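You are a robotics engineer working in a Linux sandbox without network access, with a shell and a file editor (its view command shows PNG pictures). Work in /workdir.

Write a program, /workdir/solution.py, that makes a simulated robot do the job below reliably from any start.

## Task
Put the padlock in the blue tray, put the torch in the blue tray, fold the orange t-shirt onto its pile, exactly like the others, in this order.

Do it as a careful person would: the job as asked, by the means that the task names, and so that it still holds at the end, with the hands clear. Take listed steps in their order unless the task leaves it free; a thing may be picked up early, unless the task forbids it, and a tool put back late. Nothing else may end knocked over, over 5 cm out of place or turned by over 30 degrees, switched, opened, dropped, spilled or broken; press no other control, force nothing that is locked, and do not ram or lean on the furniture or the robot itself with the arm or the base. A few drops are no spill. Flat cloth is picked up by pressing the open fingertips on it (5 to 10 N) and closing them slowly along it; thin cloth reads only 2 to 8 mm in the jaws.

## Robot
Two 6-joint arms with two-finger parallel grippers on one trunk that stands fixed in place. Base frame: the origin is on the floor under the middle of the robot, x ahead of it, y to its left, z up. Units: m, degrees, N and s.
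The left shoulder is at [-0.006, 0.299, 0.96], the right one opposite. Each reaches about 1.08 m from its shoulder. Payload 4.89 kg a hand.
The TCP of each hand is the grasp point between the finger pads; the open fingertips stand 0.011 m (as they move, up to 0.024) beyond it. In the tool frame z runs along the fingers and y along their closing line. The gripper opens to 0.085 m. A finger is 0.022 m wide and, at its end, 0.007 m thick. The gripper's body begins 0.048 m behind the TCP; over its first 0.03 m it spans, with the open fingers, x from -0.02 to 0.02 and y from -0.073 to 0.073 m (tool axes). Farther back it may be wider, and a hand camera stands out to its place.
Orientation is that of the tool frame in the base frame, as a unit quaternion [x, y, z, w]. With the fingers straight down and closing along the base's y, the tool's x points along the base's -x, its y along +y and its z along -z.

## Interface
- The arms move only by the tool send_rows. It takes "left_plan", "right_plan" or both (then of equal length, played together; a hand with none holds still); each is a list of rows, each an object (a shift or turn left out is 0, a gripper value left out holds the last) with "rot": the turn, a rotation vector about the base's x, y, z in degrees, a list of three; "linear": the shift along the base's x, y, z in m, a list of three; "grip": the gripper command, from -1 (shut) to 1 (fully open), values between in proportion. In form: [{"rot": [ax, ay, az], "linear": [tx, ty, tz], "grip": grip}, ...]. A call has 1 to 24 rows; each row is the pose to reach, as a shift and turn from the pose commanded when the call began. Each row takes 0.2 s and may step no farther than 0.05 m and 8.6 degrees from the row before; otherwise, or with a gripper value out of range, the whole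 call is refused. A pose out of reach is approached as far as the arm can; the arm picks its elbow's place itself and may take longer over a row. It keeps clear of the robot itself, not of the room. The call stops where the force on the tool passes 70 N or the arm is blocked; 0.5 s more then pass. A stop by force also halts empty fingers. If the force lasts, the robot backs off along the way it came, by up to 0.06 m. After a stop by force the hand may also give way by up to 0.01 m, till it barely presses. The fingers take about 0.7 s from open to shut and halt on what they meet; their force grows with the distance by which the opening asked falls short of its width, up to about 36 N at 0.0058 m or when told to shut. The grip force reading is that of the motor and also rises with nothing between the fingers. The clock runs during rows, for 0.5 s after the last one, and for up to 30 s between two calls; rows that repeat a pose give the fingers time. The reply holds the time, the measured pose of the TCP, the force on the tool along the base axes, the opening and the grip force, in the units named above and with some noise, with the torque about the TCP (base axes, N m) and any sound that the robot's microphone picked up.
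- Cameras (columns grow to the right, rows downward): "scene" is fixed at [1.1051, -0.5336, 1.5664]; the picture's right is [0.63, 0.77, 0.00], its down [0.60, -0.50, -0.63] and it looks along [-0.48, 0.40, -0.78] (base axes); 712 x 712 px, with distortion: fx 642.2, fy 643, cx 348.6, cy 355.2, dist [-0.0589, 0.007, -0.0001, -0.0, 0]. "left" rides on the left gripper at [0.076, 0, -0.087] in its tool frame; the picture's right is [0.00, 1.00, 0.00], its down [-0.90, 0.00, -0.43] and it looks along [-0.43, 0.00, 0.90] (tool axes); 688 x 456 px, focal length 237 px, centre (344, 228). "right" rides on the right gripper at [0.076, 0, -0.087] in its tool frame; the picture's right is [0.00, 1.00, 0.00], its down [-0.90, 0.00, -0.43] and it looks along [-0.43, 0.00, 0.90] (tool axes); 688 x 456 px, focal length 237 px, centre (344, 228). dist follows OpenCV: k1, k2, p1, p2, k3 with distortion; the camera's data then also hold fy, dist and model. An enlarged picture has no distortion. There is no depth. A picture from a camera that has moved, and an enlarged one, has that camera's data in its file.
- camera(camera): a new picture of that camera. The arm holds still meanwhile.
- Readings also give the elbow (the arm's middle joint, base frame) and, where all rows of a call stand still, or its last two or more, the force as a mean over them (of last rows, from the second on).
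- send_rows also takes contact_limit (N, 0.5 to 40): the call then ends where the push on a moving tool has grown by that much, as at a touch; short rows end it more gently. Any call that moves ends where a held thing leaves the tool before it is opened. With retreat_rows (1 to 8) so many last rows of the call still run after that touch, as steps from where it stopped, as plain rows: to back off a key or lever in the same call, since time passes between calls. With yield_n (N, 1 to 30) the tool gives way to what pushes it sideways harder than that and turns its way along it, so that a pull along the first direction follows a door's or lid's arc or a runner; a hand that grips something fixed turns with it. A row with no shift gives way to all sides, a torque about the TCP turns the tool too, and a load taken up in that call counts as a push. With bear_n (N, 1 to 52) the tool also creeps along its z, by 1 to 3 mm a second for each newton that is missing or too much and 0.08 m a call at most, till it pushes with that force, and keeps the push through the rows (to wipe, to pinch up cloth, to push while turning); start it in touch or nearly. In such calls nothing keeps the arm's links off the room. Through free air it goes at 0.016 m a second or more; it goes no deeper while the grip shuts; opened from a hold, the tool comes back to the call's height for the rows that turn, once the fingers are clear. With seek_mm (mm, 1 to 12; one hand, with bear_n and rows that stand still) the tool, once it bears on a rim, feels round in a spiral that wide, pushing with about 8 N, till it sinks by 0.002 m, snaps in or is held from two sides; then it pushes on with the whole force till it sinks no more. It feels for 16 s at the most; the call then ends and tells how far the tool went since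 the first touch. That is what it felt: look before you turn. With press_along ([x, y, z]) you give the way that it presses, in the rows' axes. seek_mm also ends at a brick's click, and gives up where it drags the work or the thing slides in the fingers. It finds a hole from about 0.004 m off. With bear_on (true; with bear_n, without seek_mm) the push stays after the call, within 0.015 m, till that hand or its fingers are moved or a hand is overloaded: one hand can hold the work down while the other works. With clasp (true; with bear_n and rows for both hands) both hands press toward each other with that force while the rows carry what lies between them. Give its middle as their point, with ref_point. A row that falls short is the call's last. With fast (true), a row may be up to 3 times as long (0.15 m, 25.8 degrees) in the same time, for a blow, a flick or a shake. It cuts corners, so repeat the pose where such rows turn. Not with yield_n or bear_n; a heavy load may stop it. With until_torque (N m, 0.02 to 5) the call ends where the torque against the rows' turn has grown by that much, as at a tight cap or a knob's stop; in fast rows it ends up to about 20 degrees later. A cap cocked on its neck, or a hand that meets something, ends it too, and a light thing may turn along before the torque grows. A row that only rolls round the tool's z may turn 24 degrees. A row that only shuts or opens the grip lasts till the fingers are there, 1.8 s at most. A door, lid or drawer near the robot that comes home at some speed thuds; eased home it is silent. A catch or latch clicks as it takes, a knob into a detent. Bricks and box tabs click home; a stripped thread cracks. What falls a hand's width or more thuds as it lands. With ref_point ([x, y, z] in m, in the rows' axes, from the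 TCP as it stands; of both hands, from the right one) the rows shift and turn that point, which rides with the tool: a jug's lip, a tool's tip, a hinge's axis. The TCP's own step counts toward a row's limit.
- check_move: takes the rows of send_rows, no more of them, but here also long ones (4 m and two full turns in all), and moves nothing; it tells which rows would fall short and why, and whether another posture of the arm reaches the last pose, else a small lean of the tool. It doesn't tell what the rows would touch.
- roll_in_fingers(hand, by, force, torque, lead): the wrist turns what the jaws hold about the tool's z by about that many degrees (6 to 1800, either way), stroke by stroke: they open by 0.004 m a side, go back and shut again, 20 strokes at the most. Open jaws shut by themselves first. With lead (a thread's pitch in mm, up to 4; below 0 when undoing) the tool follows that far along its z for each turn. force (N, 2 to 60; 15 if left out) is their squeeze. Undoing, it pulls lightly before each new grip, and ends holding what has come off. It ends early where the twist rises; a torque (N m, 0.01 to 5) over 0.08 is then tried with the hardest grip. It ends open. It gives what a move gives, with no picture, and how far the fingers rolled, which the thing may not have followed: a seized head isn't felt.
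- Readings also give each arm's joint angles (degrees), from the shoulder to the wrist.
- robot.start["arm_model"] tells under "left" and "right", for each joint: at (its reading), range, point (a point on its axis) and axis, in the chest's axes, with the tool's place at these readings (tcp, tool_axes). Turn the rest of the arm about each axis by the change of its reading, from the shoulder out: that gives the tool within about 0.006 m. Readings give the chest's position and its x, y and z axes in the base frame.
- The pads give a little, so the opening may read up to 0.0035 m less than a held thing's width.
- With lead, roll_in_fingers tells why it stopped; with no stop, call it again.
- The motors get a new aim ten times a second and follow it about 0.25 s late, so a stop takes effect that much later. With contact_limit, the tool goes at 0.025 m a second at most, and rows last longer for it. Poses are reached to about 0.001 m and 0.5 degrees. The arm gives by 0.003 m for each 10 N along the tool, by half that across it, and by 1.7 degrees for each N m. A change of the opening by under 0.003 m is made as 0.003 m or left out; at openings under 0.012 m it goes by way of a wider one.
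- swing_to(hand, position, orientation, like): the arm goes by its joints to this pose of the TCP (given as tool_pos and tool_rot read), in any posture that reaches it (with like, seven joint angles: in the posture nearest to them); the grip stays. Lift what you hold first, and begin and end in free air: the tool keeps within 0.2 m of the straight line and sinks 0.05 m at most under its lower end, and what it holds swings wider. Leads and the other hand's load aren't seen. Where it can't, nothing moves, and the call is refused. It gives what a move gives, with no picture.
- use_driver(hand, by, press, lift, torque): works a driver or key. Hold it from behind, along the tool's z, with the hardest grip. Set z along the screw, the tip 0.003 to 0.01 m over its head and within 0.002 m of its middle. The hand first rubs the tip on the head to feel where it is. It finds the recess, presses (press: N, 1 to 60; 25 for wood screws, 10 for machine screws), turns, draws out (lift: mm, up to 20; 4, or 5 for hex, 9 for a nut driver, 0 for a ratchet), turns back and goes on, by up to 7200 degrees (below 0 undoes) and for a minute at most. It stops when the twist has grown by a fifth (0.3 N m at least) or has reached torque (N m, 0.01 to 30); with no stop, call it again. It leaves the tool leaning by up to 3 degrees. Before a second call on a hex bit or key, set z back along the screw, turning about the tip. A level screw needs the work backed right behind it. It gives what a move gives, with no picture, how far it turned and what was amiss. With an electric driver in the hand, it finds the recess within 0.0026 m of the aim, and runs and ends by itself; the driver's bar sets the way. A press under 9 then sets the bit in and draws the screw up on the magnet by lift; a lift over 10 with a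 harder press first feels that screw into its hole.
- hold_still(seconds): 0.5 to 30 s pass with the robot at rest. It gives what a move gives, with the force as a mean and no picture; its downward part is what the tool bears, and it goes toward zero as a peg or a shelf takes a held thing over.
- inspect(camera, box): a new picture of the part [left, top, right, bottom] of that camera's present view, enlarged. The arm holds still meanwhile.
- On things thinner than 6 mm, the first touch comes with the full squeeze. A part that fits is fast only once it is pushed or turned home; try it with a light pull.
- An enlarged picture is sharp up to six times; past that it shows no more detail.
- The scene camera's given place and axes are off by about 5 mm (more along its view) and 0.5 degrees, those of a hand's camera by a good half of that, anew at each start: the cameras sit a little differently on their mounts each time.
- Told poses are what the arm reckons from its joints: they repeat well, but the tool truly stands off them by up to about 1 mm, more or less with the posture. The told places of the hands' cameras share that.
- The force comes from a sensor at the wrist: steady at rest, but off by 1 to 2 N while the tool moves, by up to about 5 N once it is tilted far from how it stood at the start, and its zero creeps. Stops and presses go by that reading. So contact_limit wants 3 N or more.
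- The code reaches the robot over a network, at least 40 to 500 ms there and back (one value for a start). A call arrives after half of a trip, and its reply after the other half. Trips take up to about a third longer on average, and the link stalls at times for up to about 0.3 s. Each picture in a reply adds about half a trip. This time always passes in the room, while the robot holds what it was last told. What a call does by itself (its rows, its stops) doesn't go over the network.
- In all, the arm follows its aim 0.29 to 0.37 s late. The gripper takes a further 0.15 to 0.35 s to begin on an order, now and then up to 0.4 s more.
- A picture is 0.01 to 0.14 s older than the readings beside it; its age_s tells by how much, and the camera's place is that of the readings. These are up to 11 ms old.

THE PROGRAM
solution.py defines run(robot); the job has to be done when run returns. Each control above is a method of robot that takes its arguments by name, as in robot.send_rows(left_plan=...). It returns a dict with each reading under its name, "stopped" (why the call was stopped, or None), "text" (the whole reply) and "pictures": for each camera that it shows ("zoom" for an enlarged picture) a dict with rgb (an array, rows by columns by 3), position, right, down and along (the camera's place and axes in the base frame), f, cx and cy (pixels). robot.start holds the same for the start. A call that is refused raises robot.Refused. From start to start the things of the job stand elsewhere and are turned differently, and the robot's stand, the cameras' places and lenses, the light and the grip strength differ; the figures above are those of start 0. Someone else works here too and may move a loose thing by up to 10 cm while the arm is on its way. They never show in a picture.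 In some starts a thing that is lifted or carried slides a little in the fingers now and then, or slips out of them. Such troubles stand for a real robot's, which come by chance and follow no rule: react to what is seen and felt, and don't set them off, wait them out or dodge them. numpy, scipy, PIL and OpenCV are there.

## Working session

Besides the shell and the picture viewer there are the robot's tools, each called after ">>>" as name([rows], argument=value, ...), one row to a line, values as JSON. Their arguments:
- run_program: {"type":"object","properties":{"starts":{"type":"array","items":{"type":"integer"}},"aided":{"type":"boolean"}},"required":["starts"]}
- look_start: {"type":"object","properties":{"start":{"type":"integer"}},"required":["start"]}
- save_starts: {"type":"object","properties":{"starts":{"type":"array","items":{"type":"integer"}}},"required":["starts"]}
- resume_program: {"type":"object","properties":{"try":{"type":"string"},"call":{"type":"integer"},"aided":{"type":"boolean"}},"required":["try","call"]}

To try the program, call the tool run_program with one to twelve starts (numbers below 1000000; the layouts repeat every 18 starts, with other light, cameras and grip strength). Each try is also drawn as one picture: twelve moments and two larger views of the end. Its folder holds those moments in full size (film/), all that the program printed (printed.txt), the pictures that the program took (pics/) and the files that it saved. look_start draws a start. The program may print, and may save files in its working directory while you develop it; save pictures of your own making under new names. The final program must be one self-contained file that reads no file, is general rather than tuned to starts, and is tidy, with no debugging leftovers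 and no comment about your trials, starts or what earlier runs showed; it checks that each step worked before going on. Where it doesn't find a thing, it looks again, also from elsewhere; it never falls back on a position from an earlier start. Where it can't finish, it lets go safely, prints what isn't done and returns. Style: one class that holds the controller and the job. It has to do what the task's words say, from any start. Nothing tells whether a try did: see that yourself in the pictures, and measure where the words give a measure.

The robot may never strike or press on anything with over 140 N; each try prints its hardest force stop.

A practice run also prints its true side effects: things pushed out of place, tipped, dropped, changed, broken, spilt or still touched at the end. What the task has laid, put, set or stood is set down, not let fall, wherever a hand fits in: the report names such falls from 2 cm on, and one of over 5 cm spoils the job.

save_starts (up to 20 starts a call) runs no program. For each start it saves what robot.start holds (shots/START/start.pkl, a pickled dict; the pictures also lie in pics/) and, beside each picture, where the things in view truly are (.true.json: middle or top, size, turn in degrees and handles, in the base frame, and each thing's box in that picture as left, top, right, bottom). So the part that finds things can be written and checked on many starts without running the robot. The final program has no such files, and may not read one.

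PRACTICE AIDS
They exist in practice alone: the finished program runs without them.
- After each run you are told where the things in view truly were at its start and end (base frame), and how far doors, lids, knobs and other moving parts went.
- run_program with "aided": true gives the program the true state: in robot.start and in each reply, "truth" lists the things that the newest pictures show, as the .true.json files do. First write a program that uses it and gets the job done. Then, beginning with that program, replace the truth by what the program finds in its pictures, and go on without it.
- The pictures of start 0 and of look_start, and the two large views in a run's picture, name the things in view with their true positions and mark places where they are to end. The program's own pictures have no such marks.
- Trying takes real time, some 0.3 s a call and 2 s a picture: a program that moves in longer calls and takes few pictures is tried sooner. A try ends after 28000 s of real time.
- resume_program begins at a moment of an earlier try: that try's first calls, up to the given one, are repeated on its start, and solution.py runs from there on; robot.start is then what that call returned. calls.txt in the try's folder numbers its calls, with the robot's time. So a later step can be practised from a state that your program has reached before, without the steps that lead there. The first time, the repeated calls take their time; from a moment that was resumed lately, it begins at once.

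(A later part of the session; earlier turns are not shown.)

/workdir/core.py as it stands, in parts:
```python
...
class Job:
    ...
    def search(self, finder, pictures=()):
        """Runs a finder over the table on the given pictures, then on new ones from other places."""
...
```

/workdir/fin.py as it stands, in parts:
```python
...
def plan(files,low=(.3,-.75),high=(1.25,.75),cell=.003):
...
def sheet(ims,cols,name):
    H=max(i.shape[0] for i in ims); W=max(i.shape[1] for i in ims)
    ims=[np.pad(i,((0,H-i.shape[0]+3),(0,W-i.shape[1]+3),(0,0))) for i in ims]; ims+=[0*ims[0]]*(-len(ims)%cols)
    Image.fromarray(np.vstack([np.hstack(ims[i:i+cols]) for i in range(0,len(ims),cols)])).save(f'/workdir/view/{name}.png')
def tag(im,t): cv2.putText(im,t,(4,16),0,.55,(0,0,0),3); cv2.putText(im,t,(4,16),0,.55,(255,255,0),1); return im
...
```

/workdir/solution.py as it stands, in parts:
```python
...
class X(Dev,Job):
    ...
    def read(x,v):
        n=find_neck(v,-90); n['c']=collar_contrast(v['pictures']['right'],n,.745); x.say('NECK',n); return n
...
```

```bash
cd /workdir; for s in 1 2 3 4 5 8 9 10 12 13 14 16; do echo "== $s"; grep -v '^\[' runs/008_start$s/log.txt | cut -c1-260 | grep -v 'pic .*\(survey\|look_closely\|pick_up\|set_down\|put_in_tray\|slide_tray\)' | sed 's/np.float64//g; s/array//g' | cut -c1-200; done | head -300
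```

```text
== 1
     !! ["stopped in row 1 (left hand): the force on the tool changed by as much as was asked; the commanded pose now lies on the row's line, as far along as the tool got"]
     !! ["stopped in row 1 (left hand): the force on the tool changed by as much as was asked; the commanded pose now lies on the row's line, as far along as the tool got"]
yc 0.009061260440054508 edge 0.5025000000000002 -0.3809387395599455 0.45650000000000013
   pic 051_right.png take_heap<cloth [[0.691, -0.014, 0.742], [0.807, -0.089, 0.741], [0.692, -0.145, 0.743], [0.765, -0.006, 0.741]] [0.927, -0.166, 0.749] 0.13
   pic 057_left.png take_lowest<cloth [[0.605, -0.217, 0.745], [0.74, -0.278, 0.79], [0.665, -0.057, 0.741], [0.583, -0.062, 0.741]] [0.755, 0.062, 0.742] 0.23
   pic 063_right.png take_lowest<cloth [[0.678, 0.044, 0.742], [0.633, -0.087, 0.743], [0.604, 0.206, 0.741], [0.661, 0.273, 1.048]] [0.633, 0.335, 1.029] 0.23
   pic 069_left.png take_lowest<cloth [[0.645, -0.179, 0.892], [0.7, -0.25, 1.149], [0.646, -0.054, 0.777], [0.694, -0.046, 0.741]] [0.651, 0.074, 0.753] 0.19
     !! ["stopped in row 2 (left hand): the force on the tool changed by as much as was asked; the commanded pose now lies on the row's line, as far along as the tool got"]
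   pic 078_left.png take_hem<cloth [[0.702, -0.17, 0.742], [0.946, -0.31, 0.745], [0.808, 0.088, 0.741], [0.735, 0.229, 0.745]] [1.011, 0.356, 0.745] 0.56
     !! ["stopped in row 2 (left hand): the force on the tool changed by as much as was asked; the commanded pose now lies on the row's line, as far along as the tool got"]
   pic 088_right.png take_side<cloth [[1.06, 0.196, 1.033], [1.007, 0.062, 0.772], [0.842, -0.182, 0.763], [0.809, 0.124, 0.741]] [0.723, 0.034, 0.745] 0.36
     !! ["stopped in row 1 (left hand): the force on the tool changed by as much as was asked; the commanded pose now lies on the row's line, as far along as the tool got"]
   pic 096_left.png look_down<cloth [[1.032, 0.282, 0.742], [0.723, 0.276, 0.742], [0.771, -0.167, 0.741], [0.97, -0.251, 0.751]] [0.919, -0.329, 0.742] 0.72
   pic 097_right.png look_down<cloth [[1.032, 0.282, 0.742], [0.723, 0.276, 0.742], [0.771, -0.167, 0.741], [0.97, -0.251, 0.751]] [0.919, -0.329, 0.742] 0.72
NECK {'middle': ([ 0.905     , -0.33093874]), 'yaw': -91.0, 'misfit': 0.004720558485436383, 'c': 0.02354055474624519}
NONECK
   pic 103_left.png look_down<cloth [[0.69, 0.312, 0.742], [1.001, 0.29, 0.744], [0.931, -0.212, 0.745], [0.537, -0.199, 0.741]] [0.856, -0.32, 0.742] 0.77
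   pic 104_right.png look_down<cloth [[0.69, 0.312, 0.742], [1.001, 0.29, 0.744], [0.931, -0.212, 0.745], [0.537, -0.199, 0.741]] [0.856, -0.32, 0.742] 0.77
NECK {'middle': ([ 0.868     , -0.31943874]), 'yaw': -89.0, 'misfit': 0.0021292347635187264, 'c': 0.007194238545388654}
FRONT False
HEM [1.0525     0.29156126] [0.6175     0.30906126] 0.4353518691817 0.34767593459085
   pic 111_left.png look_down<cloth [[0.96, 0.322, 0.746], [0.693, 0.317, 0.742], [0.501, -0.171, 0.743], [0.766, -0.209, 0.747]] [0.852, -0.315, 0.742] 0.68
   pic 112_right.png look_down<cloth [[0.96, 0.322, 0.746], [0.693, 0.317, 0.742], [0.501, -0.171, 0.743], [0.766, -0.209, 0.747]] [0.852, -0.315, 0.742] 0.68
NECK {'middle': ([ 0.843     , -0.31393874]), 'yaw': -89.0, 'misfit': 0.003565830422469396, 'c': 0.04354887797540794}
FRONT True
HEM [0.9775     0.31156126] [0.605      0.31906126] 0.3725754957052329 0.2737877478526164
   pic 118_left.png look_down<cloth [[0.704, 0.329, 0.742], [0.959, 0.319, 0.747], [0.758, -0.199, 0.768], [0.516, -0.157, 0.741]] [0.843, -0.311, 0.742] 0.66
   pic 119_right.png look_down<cloth [[0.704, 0.329, 0.742], [0.959, 0.319, 0.747], [0.758, -0.199, 0.768], [0.516, -0.157, 0.741]] [0.843, -0.311, 0.742] 0.66
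NECK {'middle': ([ 0.8495    , -0.31343874]), 'yaw': -92.0, 'misfit': 0.0022209481167659605, 'c': 0.008526050496483296}
UN 0.10094017280340588 0.265
FLAP left 0.05750880373275624
FLAP right 0.07579415274974921
   pic 124_left.png look_down<cloth [[0.691, 0.332, 0.742], [0.941, 0.323, 0.747], [0.746, -0.197, 0.761], [0.638, -0.214, 0.741]] [0.828, -0.313, 0.742] 0.56
   pic 125_right.png look_down<cloth [[0.691, 0.332, 0.742], [0.941, 0.323, 0.747], [0.746, -0.197, 0.761], [0.638, -0.214, 0.741]] [0.828, -0.313, 0.742] 0.56
STRIP {'middle': ([0.95270703, 0.00285262]), 'yaw': (88.77945627148459)} len 0.663 near [0.264 0.336 0.33  0.321 0.293 0.297 0.304 0.303 0.302] far [-0.008 -0.002  0.002  0.004  0.003 -0.003  0.001 -0
SHIFT [-0.13873556  0.00097995] left -0.009938353959183521
   pic 130_left.png look_down<shift<cloth [[0.542, 0.326, 0.742], [0.796, 0.322, 0.747], [0.618, -0.198, 0.755], [0.526, -0.206, 0.741]] [0.694, -0.317, 0.742] 0.55
   pic 131_right.png look_down<shift<cloth [[0.542, 0.326, 0.742], [0.796, 0.322, 0.747], [0.618, -0.198, 0.755], [0.526, -0.206, 0.741]] [0.694, -0.317, 0.742] 0.55
STRIP {'middle': ([ 0.82469343, -0.00089665]), 'yaw': (90.62976815975918)} len 0.668 near [0.28  0.307 0.306 0.295 0.3   0.299 0.313 0.32  0.316] far [ 0.005  0.002  0.001 -0.002 -0.005 -0.006  0.    
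   pic 137_left.png look_down<half<cloth [[0.547, -0.243, 0.766], [0.773, -0.277, 0.787], [0.617, -0.201, 0.749], [0.526, -0.206, 0.741]] [0.69, -0.321, 0.742] 0.27
   pic 138_right.png look_down<half<cloth [[0.547, -0.243, 0.766], [0.773, -0.277, 0.787], [0.617, -0.201, 0.749], [0.526, -0.206, 0.741]] [0.69, -0.321, 0.742] 0.27
PACKET {'middle': ([ 0.66093402, -0.18081935]), 'yaw': -2.950775146484375, 'length': 0.3316216125488281, 'width': 0.3143507080078125}
   pic 143_scene.png transfer<half<cloth [[0.907, -0.498, 0.823], [0.868, -0.538, 0.811], [0.953, -0.489, 0.958], [0.928, -0.44, 0.892]] [0.895, -0.51, 0.853] 0.09
   pic 146_right.png transfer<half<cloth [[0.883, -0.52, 0.796], [0.893, -0.562, 0.783], [0.785, -0.521, 0.839], [0.792, -0.394, 0.795]] [0.891, -0.55, 0.804] 0.25
== 2
     !! ["stopped in row 1 (left hand): the force on the tool changed by as much as was asked; the commanded pose now lies on the row's line, as far along as the tool got"]
     !! ["stopped in row 1 (left hand): the force on the tool changed by as much as was asked; the commanded pose now lies on the row's line, as far along as the tool got"]
yc -0.05549999999999983 edge 0.5000000000000001 -0.5568918659923119 0.35450000000000015
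   pic 053_right.png take_heap<cloth [[0.687, -0.105, 0.742], [0.813, -0.163, 0.741], [0.706, -0.234, 0.743], [0.761, -0.087, 0.741]] [0.942, -0.224, 0.749] 0.13
   pic 059_left.png take_lowest<cloth [[0.617, -0.321, 0.742], [0.724, -0.338, 0.793], [0.664, -0.137, 0.744], [0.568, -0.125, 0.741]] [0.687, -0.019, 0.742] 0.24
   pic 065_right.png take_lowest<cloth [[0.792, -0.005, 0.742], [0.656, -0.16, 0.741], [0.793, 0.083, 0.741], [0.797, 0.224, 1.057]] [0.833, 0.263, 1.006] 0.26
     !! ["stopped in row 3 (right hand): the force on the tool changed by as much as was asked; the commanded pose now lies on the row's line, as far along as the tool got"]
   pic 074_left.png take_hem<cloth [[0.702, -0.195, 0.759], [1.004, -0.4, 0.781], [0.63, -0.069, 0.742], [0.873, 0.312, 0.749]] [0.843, 0.239, 0.742] 0.54
     !! ["stopped in row 2 (right hand): the force on the tool changed by as much as was asked; the commanded pose now lies on the row's line, as far along as the tool got"]
   pic 084_right.png take_side<cloth [[1.02, 0.144, 1.072], [1.022, -0.111, 0.767], [0.845, -0.306, 0.751], [0.788, 0.202, 0.745]] [0.71, -0.069, 0.742] 0.49
     !! ["stopped in row 1 (left hand): the force on the tool changed by as much as was asked; the commanded pose now lies on the row's line, as far along as the tool got"]
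   pic 092_left.png look_down<cloth [[1.108, 0.172, 0.742], [0.635, 0.251, 0.745], [0.475, -0.162, 0.658], [1.054, -0.335, 0.747]] [0.727, -0.362, 0.742] 0.88
   pic 093_right.png look_down<cloth [[1.108, 0.172, 0.742], [0.635, 0.251, 0.745], [0.475, -0.162, 0.658], [1.054, -0.335, 0.747]] [0.727, -0.362, 0.742] 0.88
NECK {'middle': ([ 0.7285    , -0.35939187]), 'yaw': -102.0, 'misfit': 0.0012870520498124804, 'c': 0.03999250293007437}
FRONT True
HEM [1.1075     0.18060813] [0.635      0.27560813] 0.48195565148673175 0.3709778257433659
   pic 099_left.png look_down<cloth [[0.625, 0.298, 0.759], [0.876, 0.222, 0.747], [0.745, -0.266, 0.75], [0.486, -0.237, 0.727]] [0.836, -0.368, 0.742] 0.71
   pic 100_right.png look_down<cloth [[0.625, 0.298, 0.759], [0.876, 0.222, 0.747], [0.745, -0.266, 0.75], [0.486, -0.237, 0.727]] [0.836, -0.368, 0.742] 0.71
NECK {'middle': ([ 0.836     , -0.36689187]), 'yaw': -91.0, 'misfit': 0.0017224815513115174, 'c': 0.009811397388307875}
UN 0.11994863825122032 0.265
FLAP left 0.03300752026951881
FLAP right 0.11177235364794053
   pic 105_left.png look_down<cloth [[0.662, 0.295, 0.742], [0.864, 0.225, 0.747], [0.731, -0.263, 0.746], [0.678, -0.267, 0.755]] [0.817, -0.371, 0.742] 0.54
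   pic 106_right.png look_down<cloth [[0.662, 0.295, 0.742], [0.864, 0.225, 0.747], [0.731, -0.263, 0.746], [0.678, -0.267, 0.755]] [0.817, -0.371, 0.742] 0.54
STRIP {'middle': ([ 0.95529954, -0.06058841]), 'yaw': (88.52271594214952)} len 0.691 near [0.264 0.29  0.28  0.274 0.281 0.283 0.288 0.287 0.294] far [-0.007  0.003  0.004  0.002 -0.001 -0.002 -0.    
SHIFT [-0.15406479 -0.0023307 ] right -0.024281683020897393
   pic 111_left.png look_down<shift<cloth [[0.489, 0.281, 0.751], [0.697, 0.221, 0.747], [0.574, -0.267, 0.745], [0.526, -0.269, 0.759]] [0.658, -0.375, 0.742] 0.53
   pic 112_right.png look_down<shift<cloth [[0.489, 0.281, 0.751], [0.697, 0.221, 0.747], [0.574, -0.267, 0.745], [0.526, -0.269, 0.759]] [0.658, -0.375, 0.742] 0.53
STRIP {'middle': ([ 0.79516667, -0.06439187]), 'yaw': (89.26522543694509)} len 0.69 near [0.264 0.275 0.279 0.275 0.283 0.287 0.29  0.294 0.3  ] far [-0.003  0.003  0.004 -0.001 -0.002 -0.004 -0.     
   pic 118_left.png look_down<half<cloth [[0.496, -0.313, 0.762], [0.694, -0.306, 0.776], [0.573, -0.27, 0.745], [0.521, -0.273, 0.75]] [0.652, -0.378, 0.742] 0.27
   pic 119_right.png look_down<half<cloth [[0.496, -0.313, 0.762], [0.694, -0.306, 0.776], [0.573, -0.27, 0.745], [0.521, -0.273, 0.75]] [0.652, -0.378, 0.742] 0.27
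PACKET {'middle': ([ 0.64177942, -0.23154396]), 'yaw': 86.92254638671875, 'length': 0.33207421875, 'width': 0.29868154907226563}
   pic 124_scene.png transfer<half<cloth [[0.889, -0.689, 0.784], [0.901, -0.748, 0.781], [0.91, -0.68, 0.863], [0.867, -0.59, 0.812]] [0.936, -0.739, 0.858] 0.08
   pic 127_right.png transfer<half<cloth [[0.866, -0.7, 0.788], [0.869, -0.772, 0.794], [0.86, -0.708, 0.808], [0.84, -0.591, 0.78]] [0.878, -0.767, 0.798] 0.22
== 3
     !! ["stopped in row 1 (left hand): the force on the tool changed by as much as was asked; the commanded pose now lies on the row's line, as far along as the tool got"]
     !! ["stopped in row 1 (left hand): the force on the tool changed by as much as was asked; the commanded pose now lies on the row's line, as far along as the tool got"]
yc -0.015499999999999792 edge 0.44750000000000006 -0.4442005028691086 0.3945000000000002
   pic 053_right.png take_heap<cloth [[0.542, -0.137, 0.742], [0.678, -0.162, 0.741], [0.592, -0.257, 0.743], [0.608, -0.102, 0.741]] [0.818, -0.188, 0.749] 0.13
   pic 059_left.png take_lowest<cloth [[0.599, -0.24, 0.742], [0.69, -0.276, 0.777], [0.638, -0.081, 0.741], [0.449, -0.025, 0.731]] [0.529, -0.001, 0.759] 0.24
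   pic 065_right.png take_lowest<cloth [[0.621, -0.119, 0.749], [0.622, -0.108, 0.748], [0.676, 0.248, 0.894], [0.683, 0.258, 0.891]] [0.652, 0.243, 1.165] 0.19
   pic 071_left.png take_lowest<cloth [[0.657, -0.326, 1.22], [0.647, -0.324, 0.929], [0.665, 0.018, 0.741], [0.581, -0.185, 0.741]] [0.649, 0.038, 0.759] 0.17
     !! ["stopped in row 2 (left hand): the force on the tool changed by as much as was asked; the commanded pose now lies on the row's line, as far along as the tool got"]
   pic 079_left.png take_hem<cloth [[0.946, -0.361, 0.749], [0.674, -0.247, 0.742], [0.754, 0.295, 0.741], [0.712, 0.137, 0.742]] [0.931, 0.302, 0.753] 0.47
     !! ["stopped in row 2 (left hand): the force on the tool changed by as much as was asked; the commanded pose now lies on the row's line, as far along as the tool got"]
   pic 089_right.png take_side<cloth [[0.978, -0.015, 0.79], [1.002, 0.144, 1.053], [0.71, 0.094, 0.755], [0.838, -0.042, 0.741]] [0.664, -0.117, 0.742] 0.36
     !! ["stopped in row 1 (right hand): the force on the tool changed by as much as was asked; the commanded pose now lies on the row's line, as far along as the tool got"]
   pic 097_left.png look_down<cloth [[0.546, 0.302, 0.743], [0.983, 0.253, 0.742], [0.979, -0.286, 0.759], [0.419, -0.171, 0.677]] [0.709, -0.35, 0.742] 0.9
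   pic 098_right.png look_down<cloth [[0.546, 0.302, 0.743], [0.983, 0.253, 0.742], [0.979, -0.286, 0.759], [0.419, -0.171, 0.677]] [0.709, -0.35, 0.742] 0.9
NECK {'middle': ([ 0.708    , -0.3477005]), 'yaw': -97.0, 'misfit': 0.0014207398710655464, 'c': 0.008578287959034859}
FRONT False
HEM [1.0025    0.2757995] [0.5325    0.2957995] 0.470425339453563 0.36521266972678157
   pic 104_left.png look_down<cloth [[0.831, 0.303, 0.749], [0.565, 0.296, 0.761], [0.429, -0.233, 0.715], [0.694, -0.245, 0.751]] [0.783, -0.346, 0.742] 0.72
   pic 105_right.png look_down<cloth [[0.831, 0.303, 0.749], [0.565, 0.296, 0.761], [0.429, -0.233, 0.715], [0.694, -0.245, 0.751]] [0.783, -0.346, 0.742] 0.72
NECK {'middle': ([ 0.7775   , -0.3467005]), 'yaw': -87.0, 'misfit': 0.002342339265793905, 'c': 0.05498986823197862}
FRONT True
HEM [0.925     0.3032995] [0.5575    0.3057995] 0.36750850330298485 0.2712542516514924
   pic 113_left.png look_down<peel<cloth [[0.571, 0.296, 0.742], [0.55, 0.307, 0.742], [0.693, -0.243, 0.745], [0.481, -0.22, 0.741]] [0.611, -0.349, 0.742] 0.45
   pic 114_right.png look_down<peel<cloth [[0.571, 0.296, 0.742], [0.55, 0.307, 0.742], [0.693, -0.243, 0.745], [0.481, -0.22, 0.741]] [0.611, -0.349, 0.742] 0.45
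STRIP {'middle': ([ 0.72282705, -0.02943937]), 'yaw': (88.32499131547824)} len 0.69 near [0.235 0.232 0.227 0.221 0.221 0.231 0.238 0.245 0.255] far [ 0.002  0.002 -0.001 -0.001 -0.004 -0.002 -0.002  
NECK {'middle': ([ 0.604    , -0.3482005]), 'yaw': -89.0, 'misfit': 0.0038822117331139055, 'c': 0.04132313034442654}
   pic 120_left.png look_down<peel<cloth [[0.698, -0.063, 0.751], [0.544, -0.038, 0.748], [0.681, 0.012, 0.755], [0.589, -0.022, 0.746]] [0.638, -0.073, 0.742] 0.26
   pic 121_right.png look_down<peel<cloth [[0.698, -0.063, 0.751], [0.544, -0.038, 0.748], [0.681, 0.012, 0.755], [0.589, -0.022, 0.746]] [0.638, -0.073, 0.742] 0.26
PACKET {'middle': ([0.63375   , 0.08454947]), 'yaw': -90.0, 'length': 0.3624999389648437, 'width': 0.30749993896484373}
   pic 126_scene.png transfer<peel<cloth [[0.848, -0.583, 0.795], [0.868, -0.628, 0.795], [0.946, -0.649, 0.812], [0.928, -0.661, 0.814]] [0.987, -0.684, 0.832] 0.08
   pic 129_right.png transfer<peel<cloth [[0.847, -0.579, 0.781], [0.865, -0.632, 0.788], [0.915, -0.639, 0.798], [0.908, -0.644, 0.782]] [0.902, -0.693, 0.807] 0.2
< truncated lines 114-183 >
...0.85
NECK {'middle': ([ 0.502     , -0.38627097]), 'yaw': -71.0, 'misfit': 0.00539268357704734, 'c': 0.019399076415752513}
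NONECK
== 9
     !! ["stopped in row 1 (left hand): the force on the tool changed by as much as was asked; the commanded pose now lies on the row's line, as far along as the tool got"]
     !! ["stopped in row 1 (left hand): the force on the tool changed by as much as was asked; the commanded pose now lies on the row's line, as far along as the tool got"]
yc 0.1434999999999948 edge 0.5475000000000001 -0.21189186599231197 0.5534999999999948
   pic 052_right.png take_heap<cloth [[0.733, -0.074, 0.742], [0.87, -0.051, 0.741], [0.822, -0.17, 0.743], [0.784, -0.018, 0.741]] [1.011, -0.028, 0.749] 0.13
   pic 057_left.png take_lowest<cloth [[0.788, -0.214, 0.745], [0.816, -0.317, 0.813], [0.782, -0.047, 0.741], [0.721, -0.101, 0.741]] [0.621, -0.052, 0.744] 0.2
   pic 063_right.png take_lowest<cloth [[0.736, 0.059, 0.748], [0.788, 0.152, 0.742], [0.718, 0.416, 0.965], [0.771, 0.446, 0.846]] [0.76, 0.4, 1.179] 0.14
     !! ["stopped in row 2 (left hand): the force on the tool changed by as much as was asked; the commanded pose now lies on the row's line, as far along as the tool got"]
   pic 072_left.png take_hem<cloth [[1.056, -0.213, 0.753], [0.852, -0.058, 0.742], [0.889, 0.469, 0.743], [0.81, 0.286, 0.745]] [1.08, 0.458, 0.755] 0.45
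NOHEM
   pic 076_left.png take_lowest<cloth [[0.74, -0.312, 1.202], [0.743, -0.322, 0.955], [0.654, -0.003, 0.745], [0.797, -0.183, 0.741]] [0.773, 0.017, 0.749] 0.18
     !! ["stopped in row 2 (left hand): the force on the tool changed by as much as was asked; the commanded pose now lies on the row's line, as far along as the tool got"]
   pic 085_left.png take_hem<cloth [[1.049, -0.226, 0.751], [0.847, -0.052, 0.742], [0.976, 0.484, 0.748], [0.791, 0.28, 0.747]] [1.07, 0.454, 0.774] 0.45
NOHEM
   pic 089_left.png take_lowest<cloth [[0.729, -0.319, 1.213], [0.76, -0.326, 0.95], [0.657, 0.008, 0.75], [0.799, -0.183, 0.741]] [0.767, 0.03, 0.75] 0.18
     !! ["stopped in row 2 (right hand): the force on the tool changed by as much as was asked; the commanded pose now lies on the row's line, as far along as the tool got"]
   pic 097_left.png take_hem<cloth [[1.052, -0.232, 0.755], [0.836, -0.087, 0.747], [0.858, 0.451, 0.747], [0.739, 0.24, 0.748]] [1.044, 0.465, 0.746] 0.52
NOHEM
== 10
     !! ["stopped in row 1 (left hand): the force on the tool changed by as much as was asked; the commanded pose now lies on the row's line, as far along as the tool got"]
SETBACK the torch has been moved
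SETBACK the torch has been moved
SETBACK the torch has been moved
SETBACK the torch has been moved
SETBACK lost sight of it
yc 0.09079949713089142 edge 0.45000000000000007 -0.2992005028691086 0.5105000305175784
   pic 082_right.png take_heap<cloth [[0.659, -0.007, 0.742], [0.778, -0.078, 0.741], [0.664, -0.138, 0.743], [0.734, 0.002, 0.741]] [0.899, -0.153, 0.749] 0.13
   pic 088_left.png take_lowest<cloth [[0.557, -0.163, 0.742], [0.683, -0.241, 0.782], [0.658, -0.018, 0.741], [0.585, -0.006, 0.741]] [0.624, 0.085, 0.745] 0.2
   pic 094_right.png take_lowest<cloth [[0.685, 0.078, 0.742], [0.618, 0.029, 0.753], [0.582, 0.316, 0.786], [0.681, 0.282, 0.948]] [0.693, 0.341, 1.142] 0.18
     !! ["stopped in row 2 (right hand): the force on the tool changed by as much as was asked; the commanded pose now lies on the row's line, as far along as the tool got"]
   pic 102_left.png take_hem<cloth [[0.549, -0.049, 0.742], [0.952, -0.257, 0.806], [0.637, 0.154, 0.76], [0.718, 0.466, 0.742]] [0.909, 0.377, 0.779] 0.56
     !! ["stopped in row 2 (left hand): the force on the tool changed by as much as was asked; the commanded pose now lies on the row's line, as far along as the tool got"]
   pic 112_right.png take_side<cloth [[0.991, 0.329, 1.052], [1.014, 0.087, 0.756], [0.748, -0.126, 0.745], [0.741, 0.344, 0.753]] [0.641, 0.128, 0.742] 0.55
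     !! ["stopped in row 1 (left hand): the force on the tool changed by as much as was asked; the commanded pose now lies on the row's line, as far along as the tool got"]
   pic 120_left.png look_down<cloth [[1.015, 0.321, 0.742], [0.563, 0.395, 0.753], [0.427, -0.117, 0.708], [1.014, -0.19, 0.775]] [0.758, -0.268, 0.742] 0.92
   pic 121_right.png look_down<cloth [[1.015, 0.321, 0.742], [0.563, 0.395, 0.753], [0.427, -0.117, 0.708], [1.014, -0.19, 0.775]] [0.758, -0.268, 0.742] 0.92
NECK {'middle': ([ 0.756    , -0.2632005]), 'yaw': -95.0, 'misfit': 0.001357185263516038, 'c': 0.039056991129821396}
FRONT True
HEM [1.0225    0.3282995] [0.5625    0.3882995] 0.4638965401897279 0.36194827009486397
   pic 128_left.png look_down<peel<cloth [[0.659, 0.431, 0.743], [0.55, 0.418, 0.742], [0.688, -0.135, 0.745], [0.53, -0.113, 0.742]] [0.618, -0.236, 0.742] 0.49
   pic 129_right.png look_down<peel<cloth [[0.659, 0.431, 0.743], [0.55, 0.418, 0.742], [0.688, -0.135, 0.745], [0.53, -0.113, 0.742]] [0.618, -0.236, 0.742] 0.49
STRIP {'middle': ([0.7497103 , 0.09699425]), 'yaw': (89.37072547025568)} len 0.683 near [0.272 0.262 0.253 0.244 0.242 0.238 0.241 0.27  0.286] far [ 0.001  0.002  0.001 -0.001 -0.003 -0.002 -0.001  0
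NECK {'middle': ([ 0.6185   , -0.2317005]), 'yaw': -91.0, 'misfit': 0.002515584668213, 'c': 0.04296593039946846}
     !! ['right hand out of reach, approached as far as the arm can: row 20 (row 20: the arm would meet the other arm; short by 0.043 m and 0.0 degrees)']
   pic 136_left.png look_down<peel<cloth [[0.765, 0.026, 0.742], [0.54, 0.025, 0.748], [0.647, 0.065, 0.745], [0.685, 0.052, 0.749]] [0.652, -0.017, 0.742] 0.31
   pic 137_right.png look_down<peel<cloth [[0.765, 0.026, 0.742], [0.54, 0.025, 0.748], [0.647, 0.065, 0.745], [0.685, 0.052, 0.749]] [0.652, -0.017, 0.742] 0.31
PACKET {'middle': ([0.65142242, 0.14873055]), 'yaw': -85.23635721206665, 'length': 0.362701171875, 'width': 0.35377374267578127}
   pic 142_scene.png transfer<peel<cloth [[0.915, -0.421, 0.789], [0.922, -0.46, 0.785], [0.882, -0.561, 0.782], [0.972, -0.388, 0.792]] [1.013, -0.542, 0.845] 0.09
   pic 145_right.png transfer<peel<cloth [[0.924, -0.433, 0.784], [0.938, -0.46, 0.789], [0.897, -0.579, 0.78], [0.956, -0.378, 0.78]] [0.893, -0.601, 0.823] 0.24
== 12
     !! ["stopped in row 1 (left hand): the force on the tool changed by as much as was asked; the commanded pose now lies on the row's line, as far along as the tool got"]
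     !! ["stopped in row 1 (left hand): the force on the tool changed by as much as was asked; the commanded pose now lies on the row's line, as far along as the tool got"]
yc 0.05906126044005444 edge 0.44750000000000006 -0.33093873955994557 0.6029999694824167
   pic 053_right.png take_heap<cloth [[0.58, 0.119, 0.742], [0.701, 0.053, 0.741], [0.59, -0.011, 0.743], [0.654, 0.132, 0.741]] [0.826, -0.017, 0.749] 0.13
   pic 060_left.png take_lowest<cloth [[0.564, -0.193, 0.742], [0.68, -0.225, 0.79], [0.636, -0.025, 0.741], [0.512, 0.013, 0.741]] [0.644, 0.109, 0.742] 0.25
   pic 066_right.png take_lowest<cloth [[0.655, 0.079, 0.742], [0.587, -0.032, 0.742], [0.593, 0.23, 0.741], [0.594, 0.339, 1.049]] [0.583, 0.39, 1.027] 0.24
   pic 072_left.png take_lowest<cloth [[0.627, -0.244, 0.862], [0.642, -0.258, 1.149], [0.696, -0.036, 0.741], [0.462, 0.149, 0.742]] [0.681, 0.176, 0.743] 0.26
     !! ["stopped in row 2 (left hand): the force on the tool changed by as much as was asked; the commanded pose now lies on the row's line, as far along as the tool got"]
   pic 080_left.png take_hem<cloth [[0.672, -0.082, 0.745], [0.874, -0.285, 0.752], [0.545, -0.001, 0.741], [0.893, 0.405, 0.743]] [0.712, 0.325, 0.742] 0.61
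   pic 090_right.png take_side<cloth [[0.992, -0.151, 0.745], [1.054, -0.063, 0.794], [1.012, 0.313, 1.061], [0.636, 0.134, 0.749]] [0.944, 0.35, 0.743] 0.46
     !! ["stopped in row 2 (left hand): the force on the tool changed by as much as was asked; the commanded pose now lies on the row's line, as far along as the tool got"]
   pic 097_left.png look_down<cloth [[0.493, -0.17, 0.743], [0.502, 0.308, 0.754], [0.969, 0.384, 0.77], [0.967, -0.28, 0.768]] [0.873, 0.061, 0.746] 0.75
   pic 098_right.png look_down<cloth [[0.493, -0.17, 0.743], [0.502, 0.308, 0.754], [0.969, 0.384, 0.77], [0.967, -0.28, 0.768]] [0.873, 0.061, 0.746] 0.75
NECK {'middle': ([ 0.6475    , -0.16693874]), 'yaw': -94.0, 'misfit': 0.005944825345899193, 'c': 0.009161326808607661}
NONECK
   pic 105_left.png look_down<cloth [[0.972, -0.174, 0.761], [0.981, 0.287, 0.759], [0.455, 0.355, 0.756], [0.442, -0.166, 0.756]] [0.44, 0.061, 0.627] 0.82
   pic 106_right.png look_down<cloth [[0.972, -0.174, 0.761], [0.981, 0.287, 0.759], [0.455, 0.355, 0.756], [0.442, -0.166, 0.756]] [0.44, 0.061, 0.627] 0.82
NECK {'middle': ([ 0.4905    , -0.21443874]), 'yaw': -74.0, 'misfit': 0.0056424776992457185, 'c': 0.025183332442387664}
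NONECK
== 13
     !! ["stopped in row 1 (left hand): the force on the tool changed by as much as was asked; the commanded pose now lies on the row's line, as far along as the tool got"]
     !! ["stopped in row 1 (left hand): the force on the tool changed by as much as was asked; the commanded pose now lies on the row's line, as far along as the tool got"]
yc -0.10550003051758061 edge 0.45250000000000007 -0.5277709740315447 0.30449996948241936
   pic 051_right.png take_heap<cloth [[0.673, -0.26, 0.742], [0.797, -0.321, 0.741], [0.688, -0.389, 0.743], [0.746, -0.244, 0.741]] [0.924, -0.386, 0.749] 0.13
   pic 057_left.png take_lowest<cloth [[0.585, -0.388, 0.742], [0.684, -0.399, 0.78], [0.634, -0.205, 0.741], [0.501, -0.217, 0.741]] [0.724, -0.077, 0.744] 0.23
   pic 063_right.png take_lowest<cloth [[0.703, -0.139, 0.764], [0.553, -0.168, 0.744], [0.872, 0.156, 0.766], [0.879, 0.172, 0.923]] [0.829, 0.147, 1.142] 0.21
     !! ["stopped in row 2 (right hand): the force on the tool changed by as much as was asked; the commanded pose now lies on the row's line, as far along as the tool got"]
   pic 072_left.png take_hem<cloth [[0.563, -0.278, 0.742], [0.956, -0.481, 0.777], [0.676, -0.048, 0.751], [0.693, 0.26, 0.745]] [0.928, 0.228, 0.741] 0.6
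     !! ["stopped in row 2 (right hand): the force on the tool changed by as much as was asked; the commanded pose now lies on the row's line, as far along as the tool got"]
   pic 082_right.png take_side<cloth [[0.99, 0.114, 1.053], [0.963, -0.149, 0.75], [0.784, -0.379, 0.747], [0.743, 0.135, 0.753]] [0.641, -0.085, 0.742] 0.53
     !! ["stopped in row 1 (right hand): the force on the tool changed by as much as was asked; the commanded pose now lies on the row's line, as far along as the tool got"]
   pic 090_left.png look_down<cloth [[1.015, 0.151, 0.749], [0.542, 0.209, 0.755], [0.423, -0.322, 0.701], [0.995, -0.383, 0.755]] [0.756, -0.457, 0.742] 0.93
   pic 091_right.png look_down<cloth [[1.015, 0.151, 0.749], [0.542, 0.209, 0.755], [0.423, -0.322, 0.701], [0.995, -0.383, 0.755]] [0.756, -0.457, 0.742] 0.93
NECK {'middle': ([ 0.7555    , -0.45527097]), 'yaw': -92.0, 'misfit': 0.0011657303918687684, 'c': 0.037181035941077176}
FRONT True
HEM [1.0125     0.16722903] [0.5475     0.20972903] 0.46693816507113667 0.36346908253556837
   pic 097_left.png look_down<cloth [[0.558, 0.235, 0.742], [0.814, 0.22, 0.76], [0.689, -0.326, 0.751], [0.44, -0.31, 0.74]] [0.788, -0.435, 0.742] 0.73
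   pic 098_right.png look_down<cloth [[0.558, 0.235, 0.742], [0.814, 0.22, 0.76], [0.689, -0.326, 0.751], [0.44, -0.31, 0.74]] [0.788, -0.435, 0.742] 0.73
NECK {'middle': ([ 0.7925    , -0.43277097]), 'yaw': -89.0, 'misfit': 0.0021841717149056615, 'c': 0.007388543825328364}
UN 0.12029024829436394 0.265
FLAP left 0.054106940545368354
FLAP right 0.11681531310024046
   pic 103_left.png look_down<cloth [[0.638, 0.229, 0.76], [0.798, 0.223, 0.76], [0.679, -0.324, 0.746], [0.653, -0.344, 0.756]] [0.773, -0.436, 0.742] 0.52
   pic 104_right.png look_down<cloth [[0.638, 0.229, 0.76], [0.798, 0.223, 0.76], [0.679, -0.324, 0.746], [0.653, -0.344, 0.756]] [0.773, -0.436, 0.742] 0.52
STRIP {'middle': ([ 0.90618635, -0.10526167]), 'yaw': (89.87040999240068)} len 0.69 near [0.263 0.276 0.268 0.271 0.266 0.266 0.267 0.264 0.264] far [-0.004 -0.002  0.001  0.001 -0.001 -0.001  0.002  
SHIFT [-0.16047684  0.00268202] right -0.08578464703858735
   pic 109_left.png look_down<shift<cloth [[0.463, 0.224, 0.759], [0.643, 0.221, 0.76], [0.514, -0.321, 0.746], [0.486, -0.337, 0.764]] [0.602, -0.436, 0.742] 0.53
   pic 110_right.png look_down<shift<cloth [[0.463, 0.224, 0.759], [0.643, 0.221, 0.76], [0.514, -0.321, 0.746], [0.486, -0.337, 0.764]] [0.602, -0.436, 0.742] 0.53
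STRIP {'middle': ([ 0.74645256, -0.10810778]), 'yaw': (88.11367336852786)} len 0.684 near [0.267 0.282 0.277 0.277 0.272 0.274 0.274 0.277 0.292] far [-0.    -0.001  0.002  0.002 -0.003 -0.004 -0.001 
     !! ['left hand out of reach, approached as far as the arm can: row 1 (row 1: the arm would meet the other arm; short by 0.013 m and 2.0 degrees)']
SETBACK a pinch missed the shirt
   pic 114_scene.png  [[0.463, 0.224, 0.759], [0.643, 0.221, 0.76], [0.514, -0.321, 0.746], [0.486, -0.337, 0.764]] [0.602, -0.436, 0.742] 0.53
== 14
     !! ["stopped in row 1 (left hand): the force on the tool changed by as much as was asked; the commanded pose now lies on the row's line, as far along as the tool got"]
     !! ["stopped in row 1 (left hand): the force on the tool changed by as much as was asked; the commanded pose now lies on the row's line, as far along as the tool got"]
yc 0.14222902596845519 edge 0.5950000000000002 -0.24777097403154483 0.5604999389648385
   pic 052_right.png take_heap<cloth [[0.803, -0.02, 0.742], [0.923, -0.089, 0.741], [0.81, -0.15, 0.743], [0.877, -0.009, 0.741]] [1.045, -0.162, 0.749] 0.13
   pic 058_left.png take_lowest<cloth [[0.78, -0.285, 0.741], [0.905, -0.338, 0.785], [0.82, -0.177, 0.741], [0.68, -0.136, 0.741]] [0.893, -0.022, 0.744] 0.24
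   pic 064_right.png take_lowest<cloth [[0.848, 0.186, 0.745], [0.789, -0.006, 0.742], [0.823, 0.27, 0.741], [0.806, 0.399, 1.066]] [0.808, 0.466, 1.0] 0.25
   pic 070_left.png take_lowest<cloth [[0.953, -0.355, 0.839], [0.904, -0.335, 1.236], [0.864, -0.289, 0.78], [0.817, 0.086, 0.747]] [0.782, -0.13, 0.749] 0.21
     !! ["stopped in row 3 (left hand): the force on the tool changed by as much as was asked; the commanded pose now lies on the row's line, as far along as the tool got"]
   pic 079_left.png take_hem<cloth [[0.849, 0.045, 0.765], [1.108, -0.232, 0.798], [0.699, -0.012, 0.749], [1.111, 0.504, 0.747]] [0.823, 0.331, 0.742] 0.61
     !! ["stopped in row 2 (left hand): the force on the tool changed by as much as was asked; the commanded pose now lies on the row's line, as far along as the tool got"]
   pic 088_right.png take_side<cloth [[1.05, -0.111, 0.755], [1.019, 0.063, 0.746], [1.045, 0.355, 1.161], [0.866, 0.139, 0.743]] [1.059, 0.405, 0.815] 0.22
SETBACK a place is out of reach
   pic 089_scene.png  [[1.05, -0.111, 0.755], [1.019, 0.063, 0.746], [1.045, 0.356, 1.16], [0.866, 0.139, 0.743]] [1.059, 0.405, 0.815] 0.22
```

View /workdir/runs/008_start1/film.png

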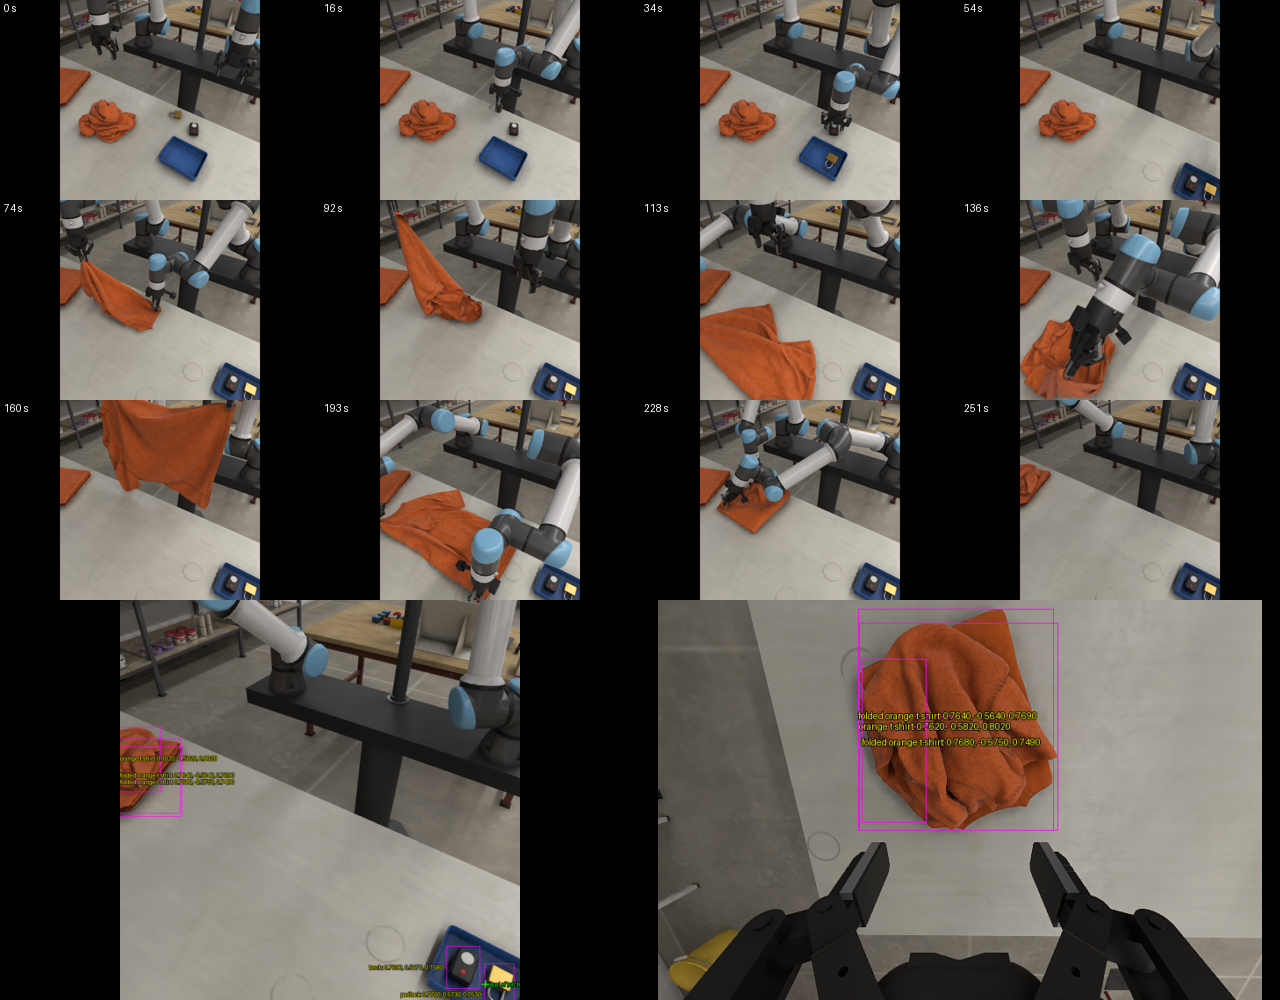

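```bash
cd /workdir; cat > st.py <<'E'
"""st.py run name pattern cols starts... : plan views of the pictures whose log line matches pattern"""
from fin import *
def stages(run,s,pat):
    L=open(f'/workdir/runs/{run}_start{s}/log.txt').read(); c,e=map(float,re.search(r'yc (\S+) edge (\S+)',L).groups())
    P=re.findall(r'pic (\S+) (\S*)',L); out=[]; i=0
    while i<len(P):
        n,w=P[i]; fs=[n]
        if i+1<len(P) and P[i+1][1]==w and int(P[i+1][0][:3])==int(n[:3])+1: fs.append(P[i+1][0]); i+=1
        i+=1
        if re.search(pat,w) and 'scene' not in n: out.append((n,w,[f'/workdir/runs/{run}_start{s}/pics/'+f for f in fs]))
    return c,e,out
if __name__=='__main__':
    run,name,pat,cols=sys.argv[1:5]; ims=[]; cell=float(os.environ.get('CELL',.003))
    for s in sys.argv[5:]:
        c,e,st=stages(run,s,pat)
        for n,w,fs in st:
            cc=np.mean([lp(f)['position'][1] for f in fs]) if len(fs)>1 or 'transfer' in w else c
            ims.append(tag(plan(fs,(e-.05,cc-.47),(e+.67,cc+.47),cell),f"{s} {n[:3]} {w[:18]}"))
    sheet(ims,int(cols),name)
E
sed -i '1a import os,re' st.py; python3 st.py 008 a 'look_down|transfer' 5 1 2 4 13
```

```text
(no output)
```

View /workdir/view/a.png

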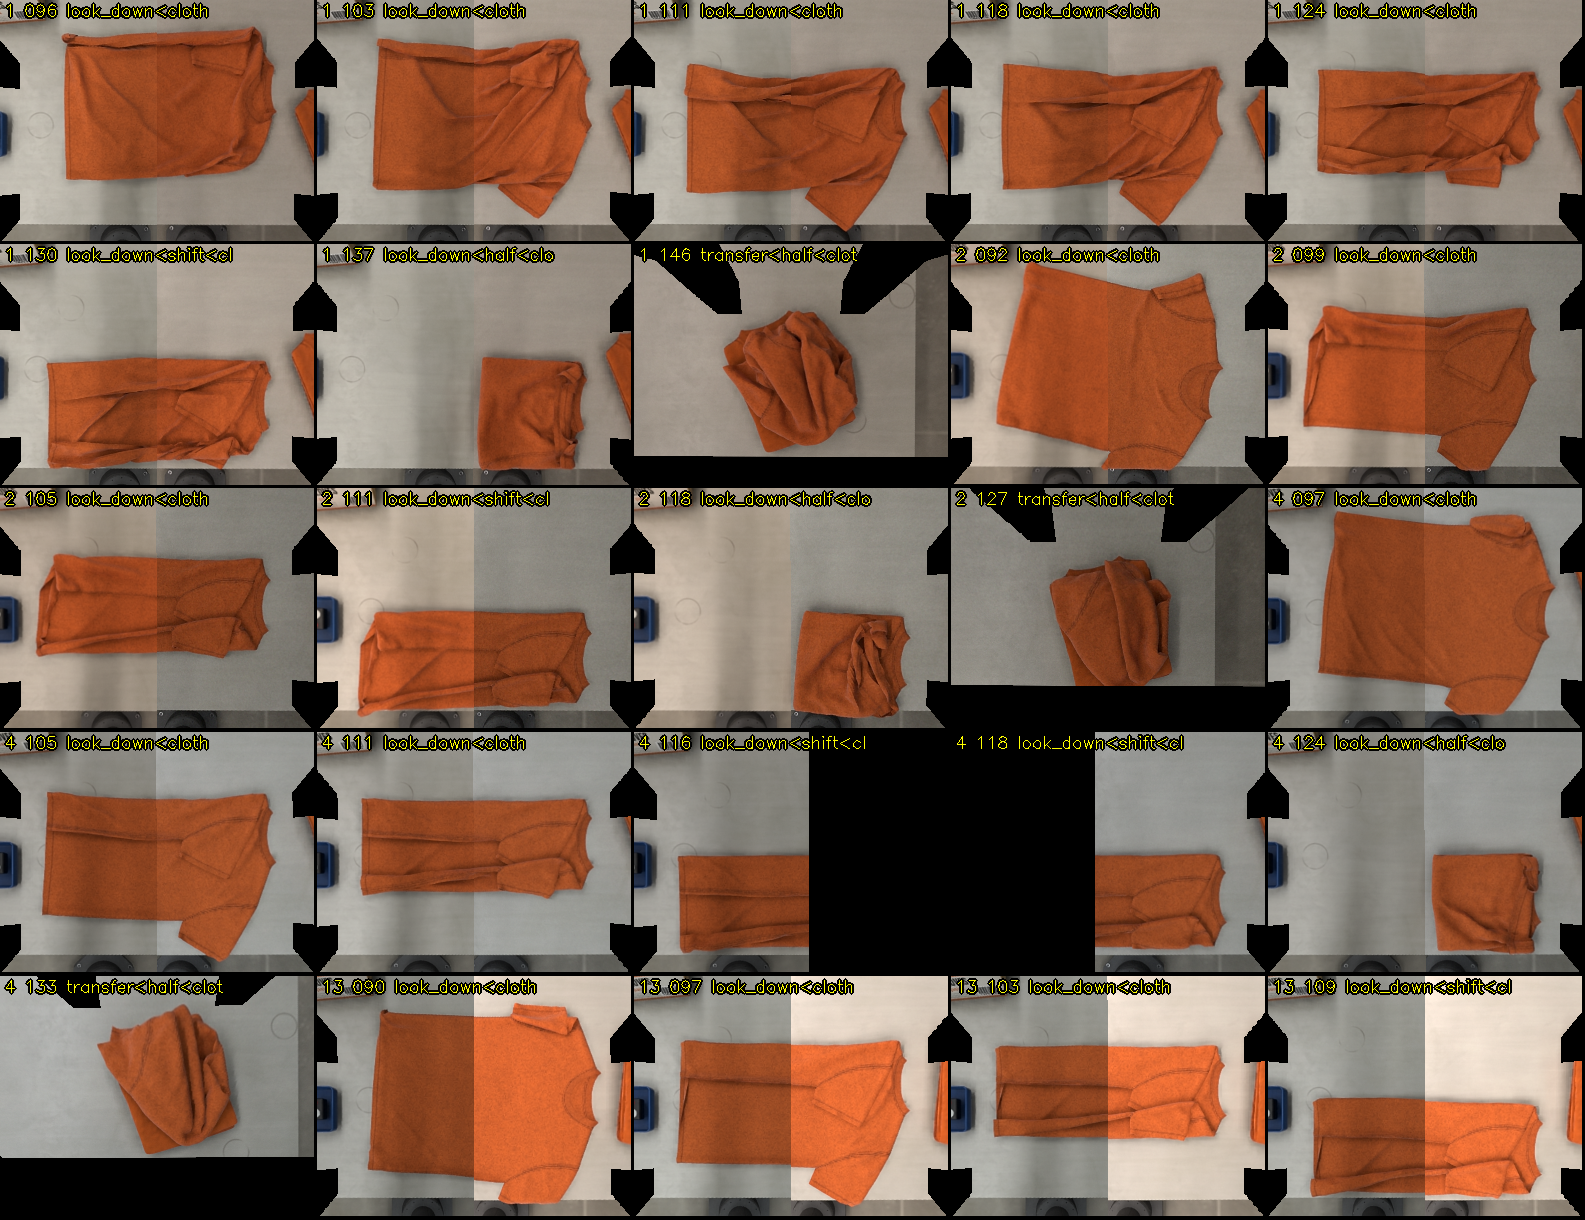

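```bash
cd /workdir; python3 st.py 008 a 'look_down|transfer' 5 3 10 5 8 12; python3 st.py 008 b 'take_hem|take_side' 6 1 2 3 4 5 8 9 10 12 13 14 16
```

```text
(no output)
```

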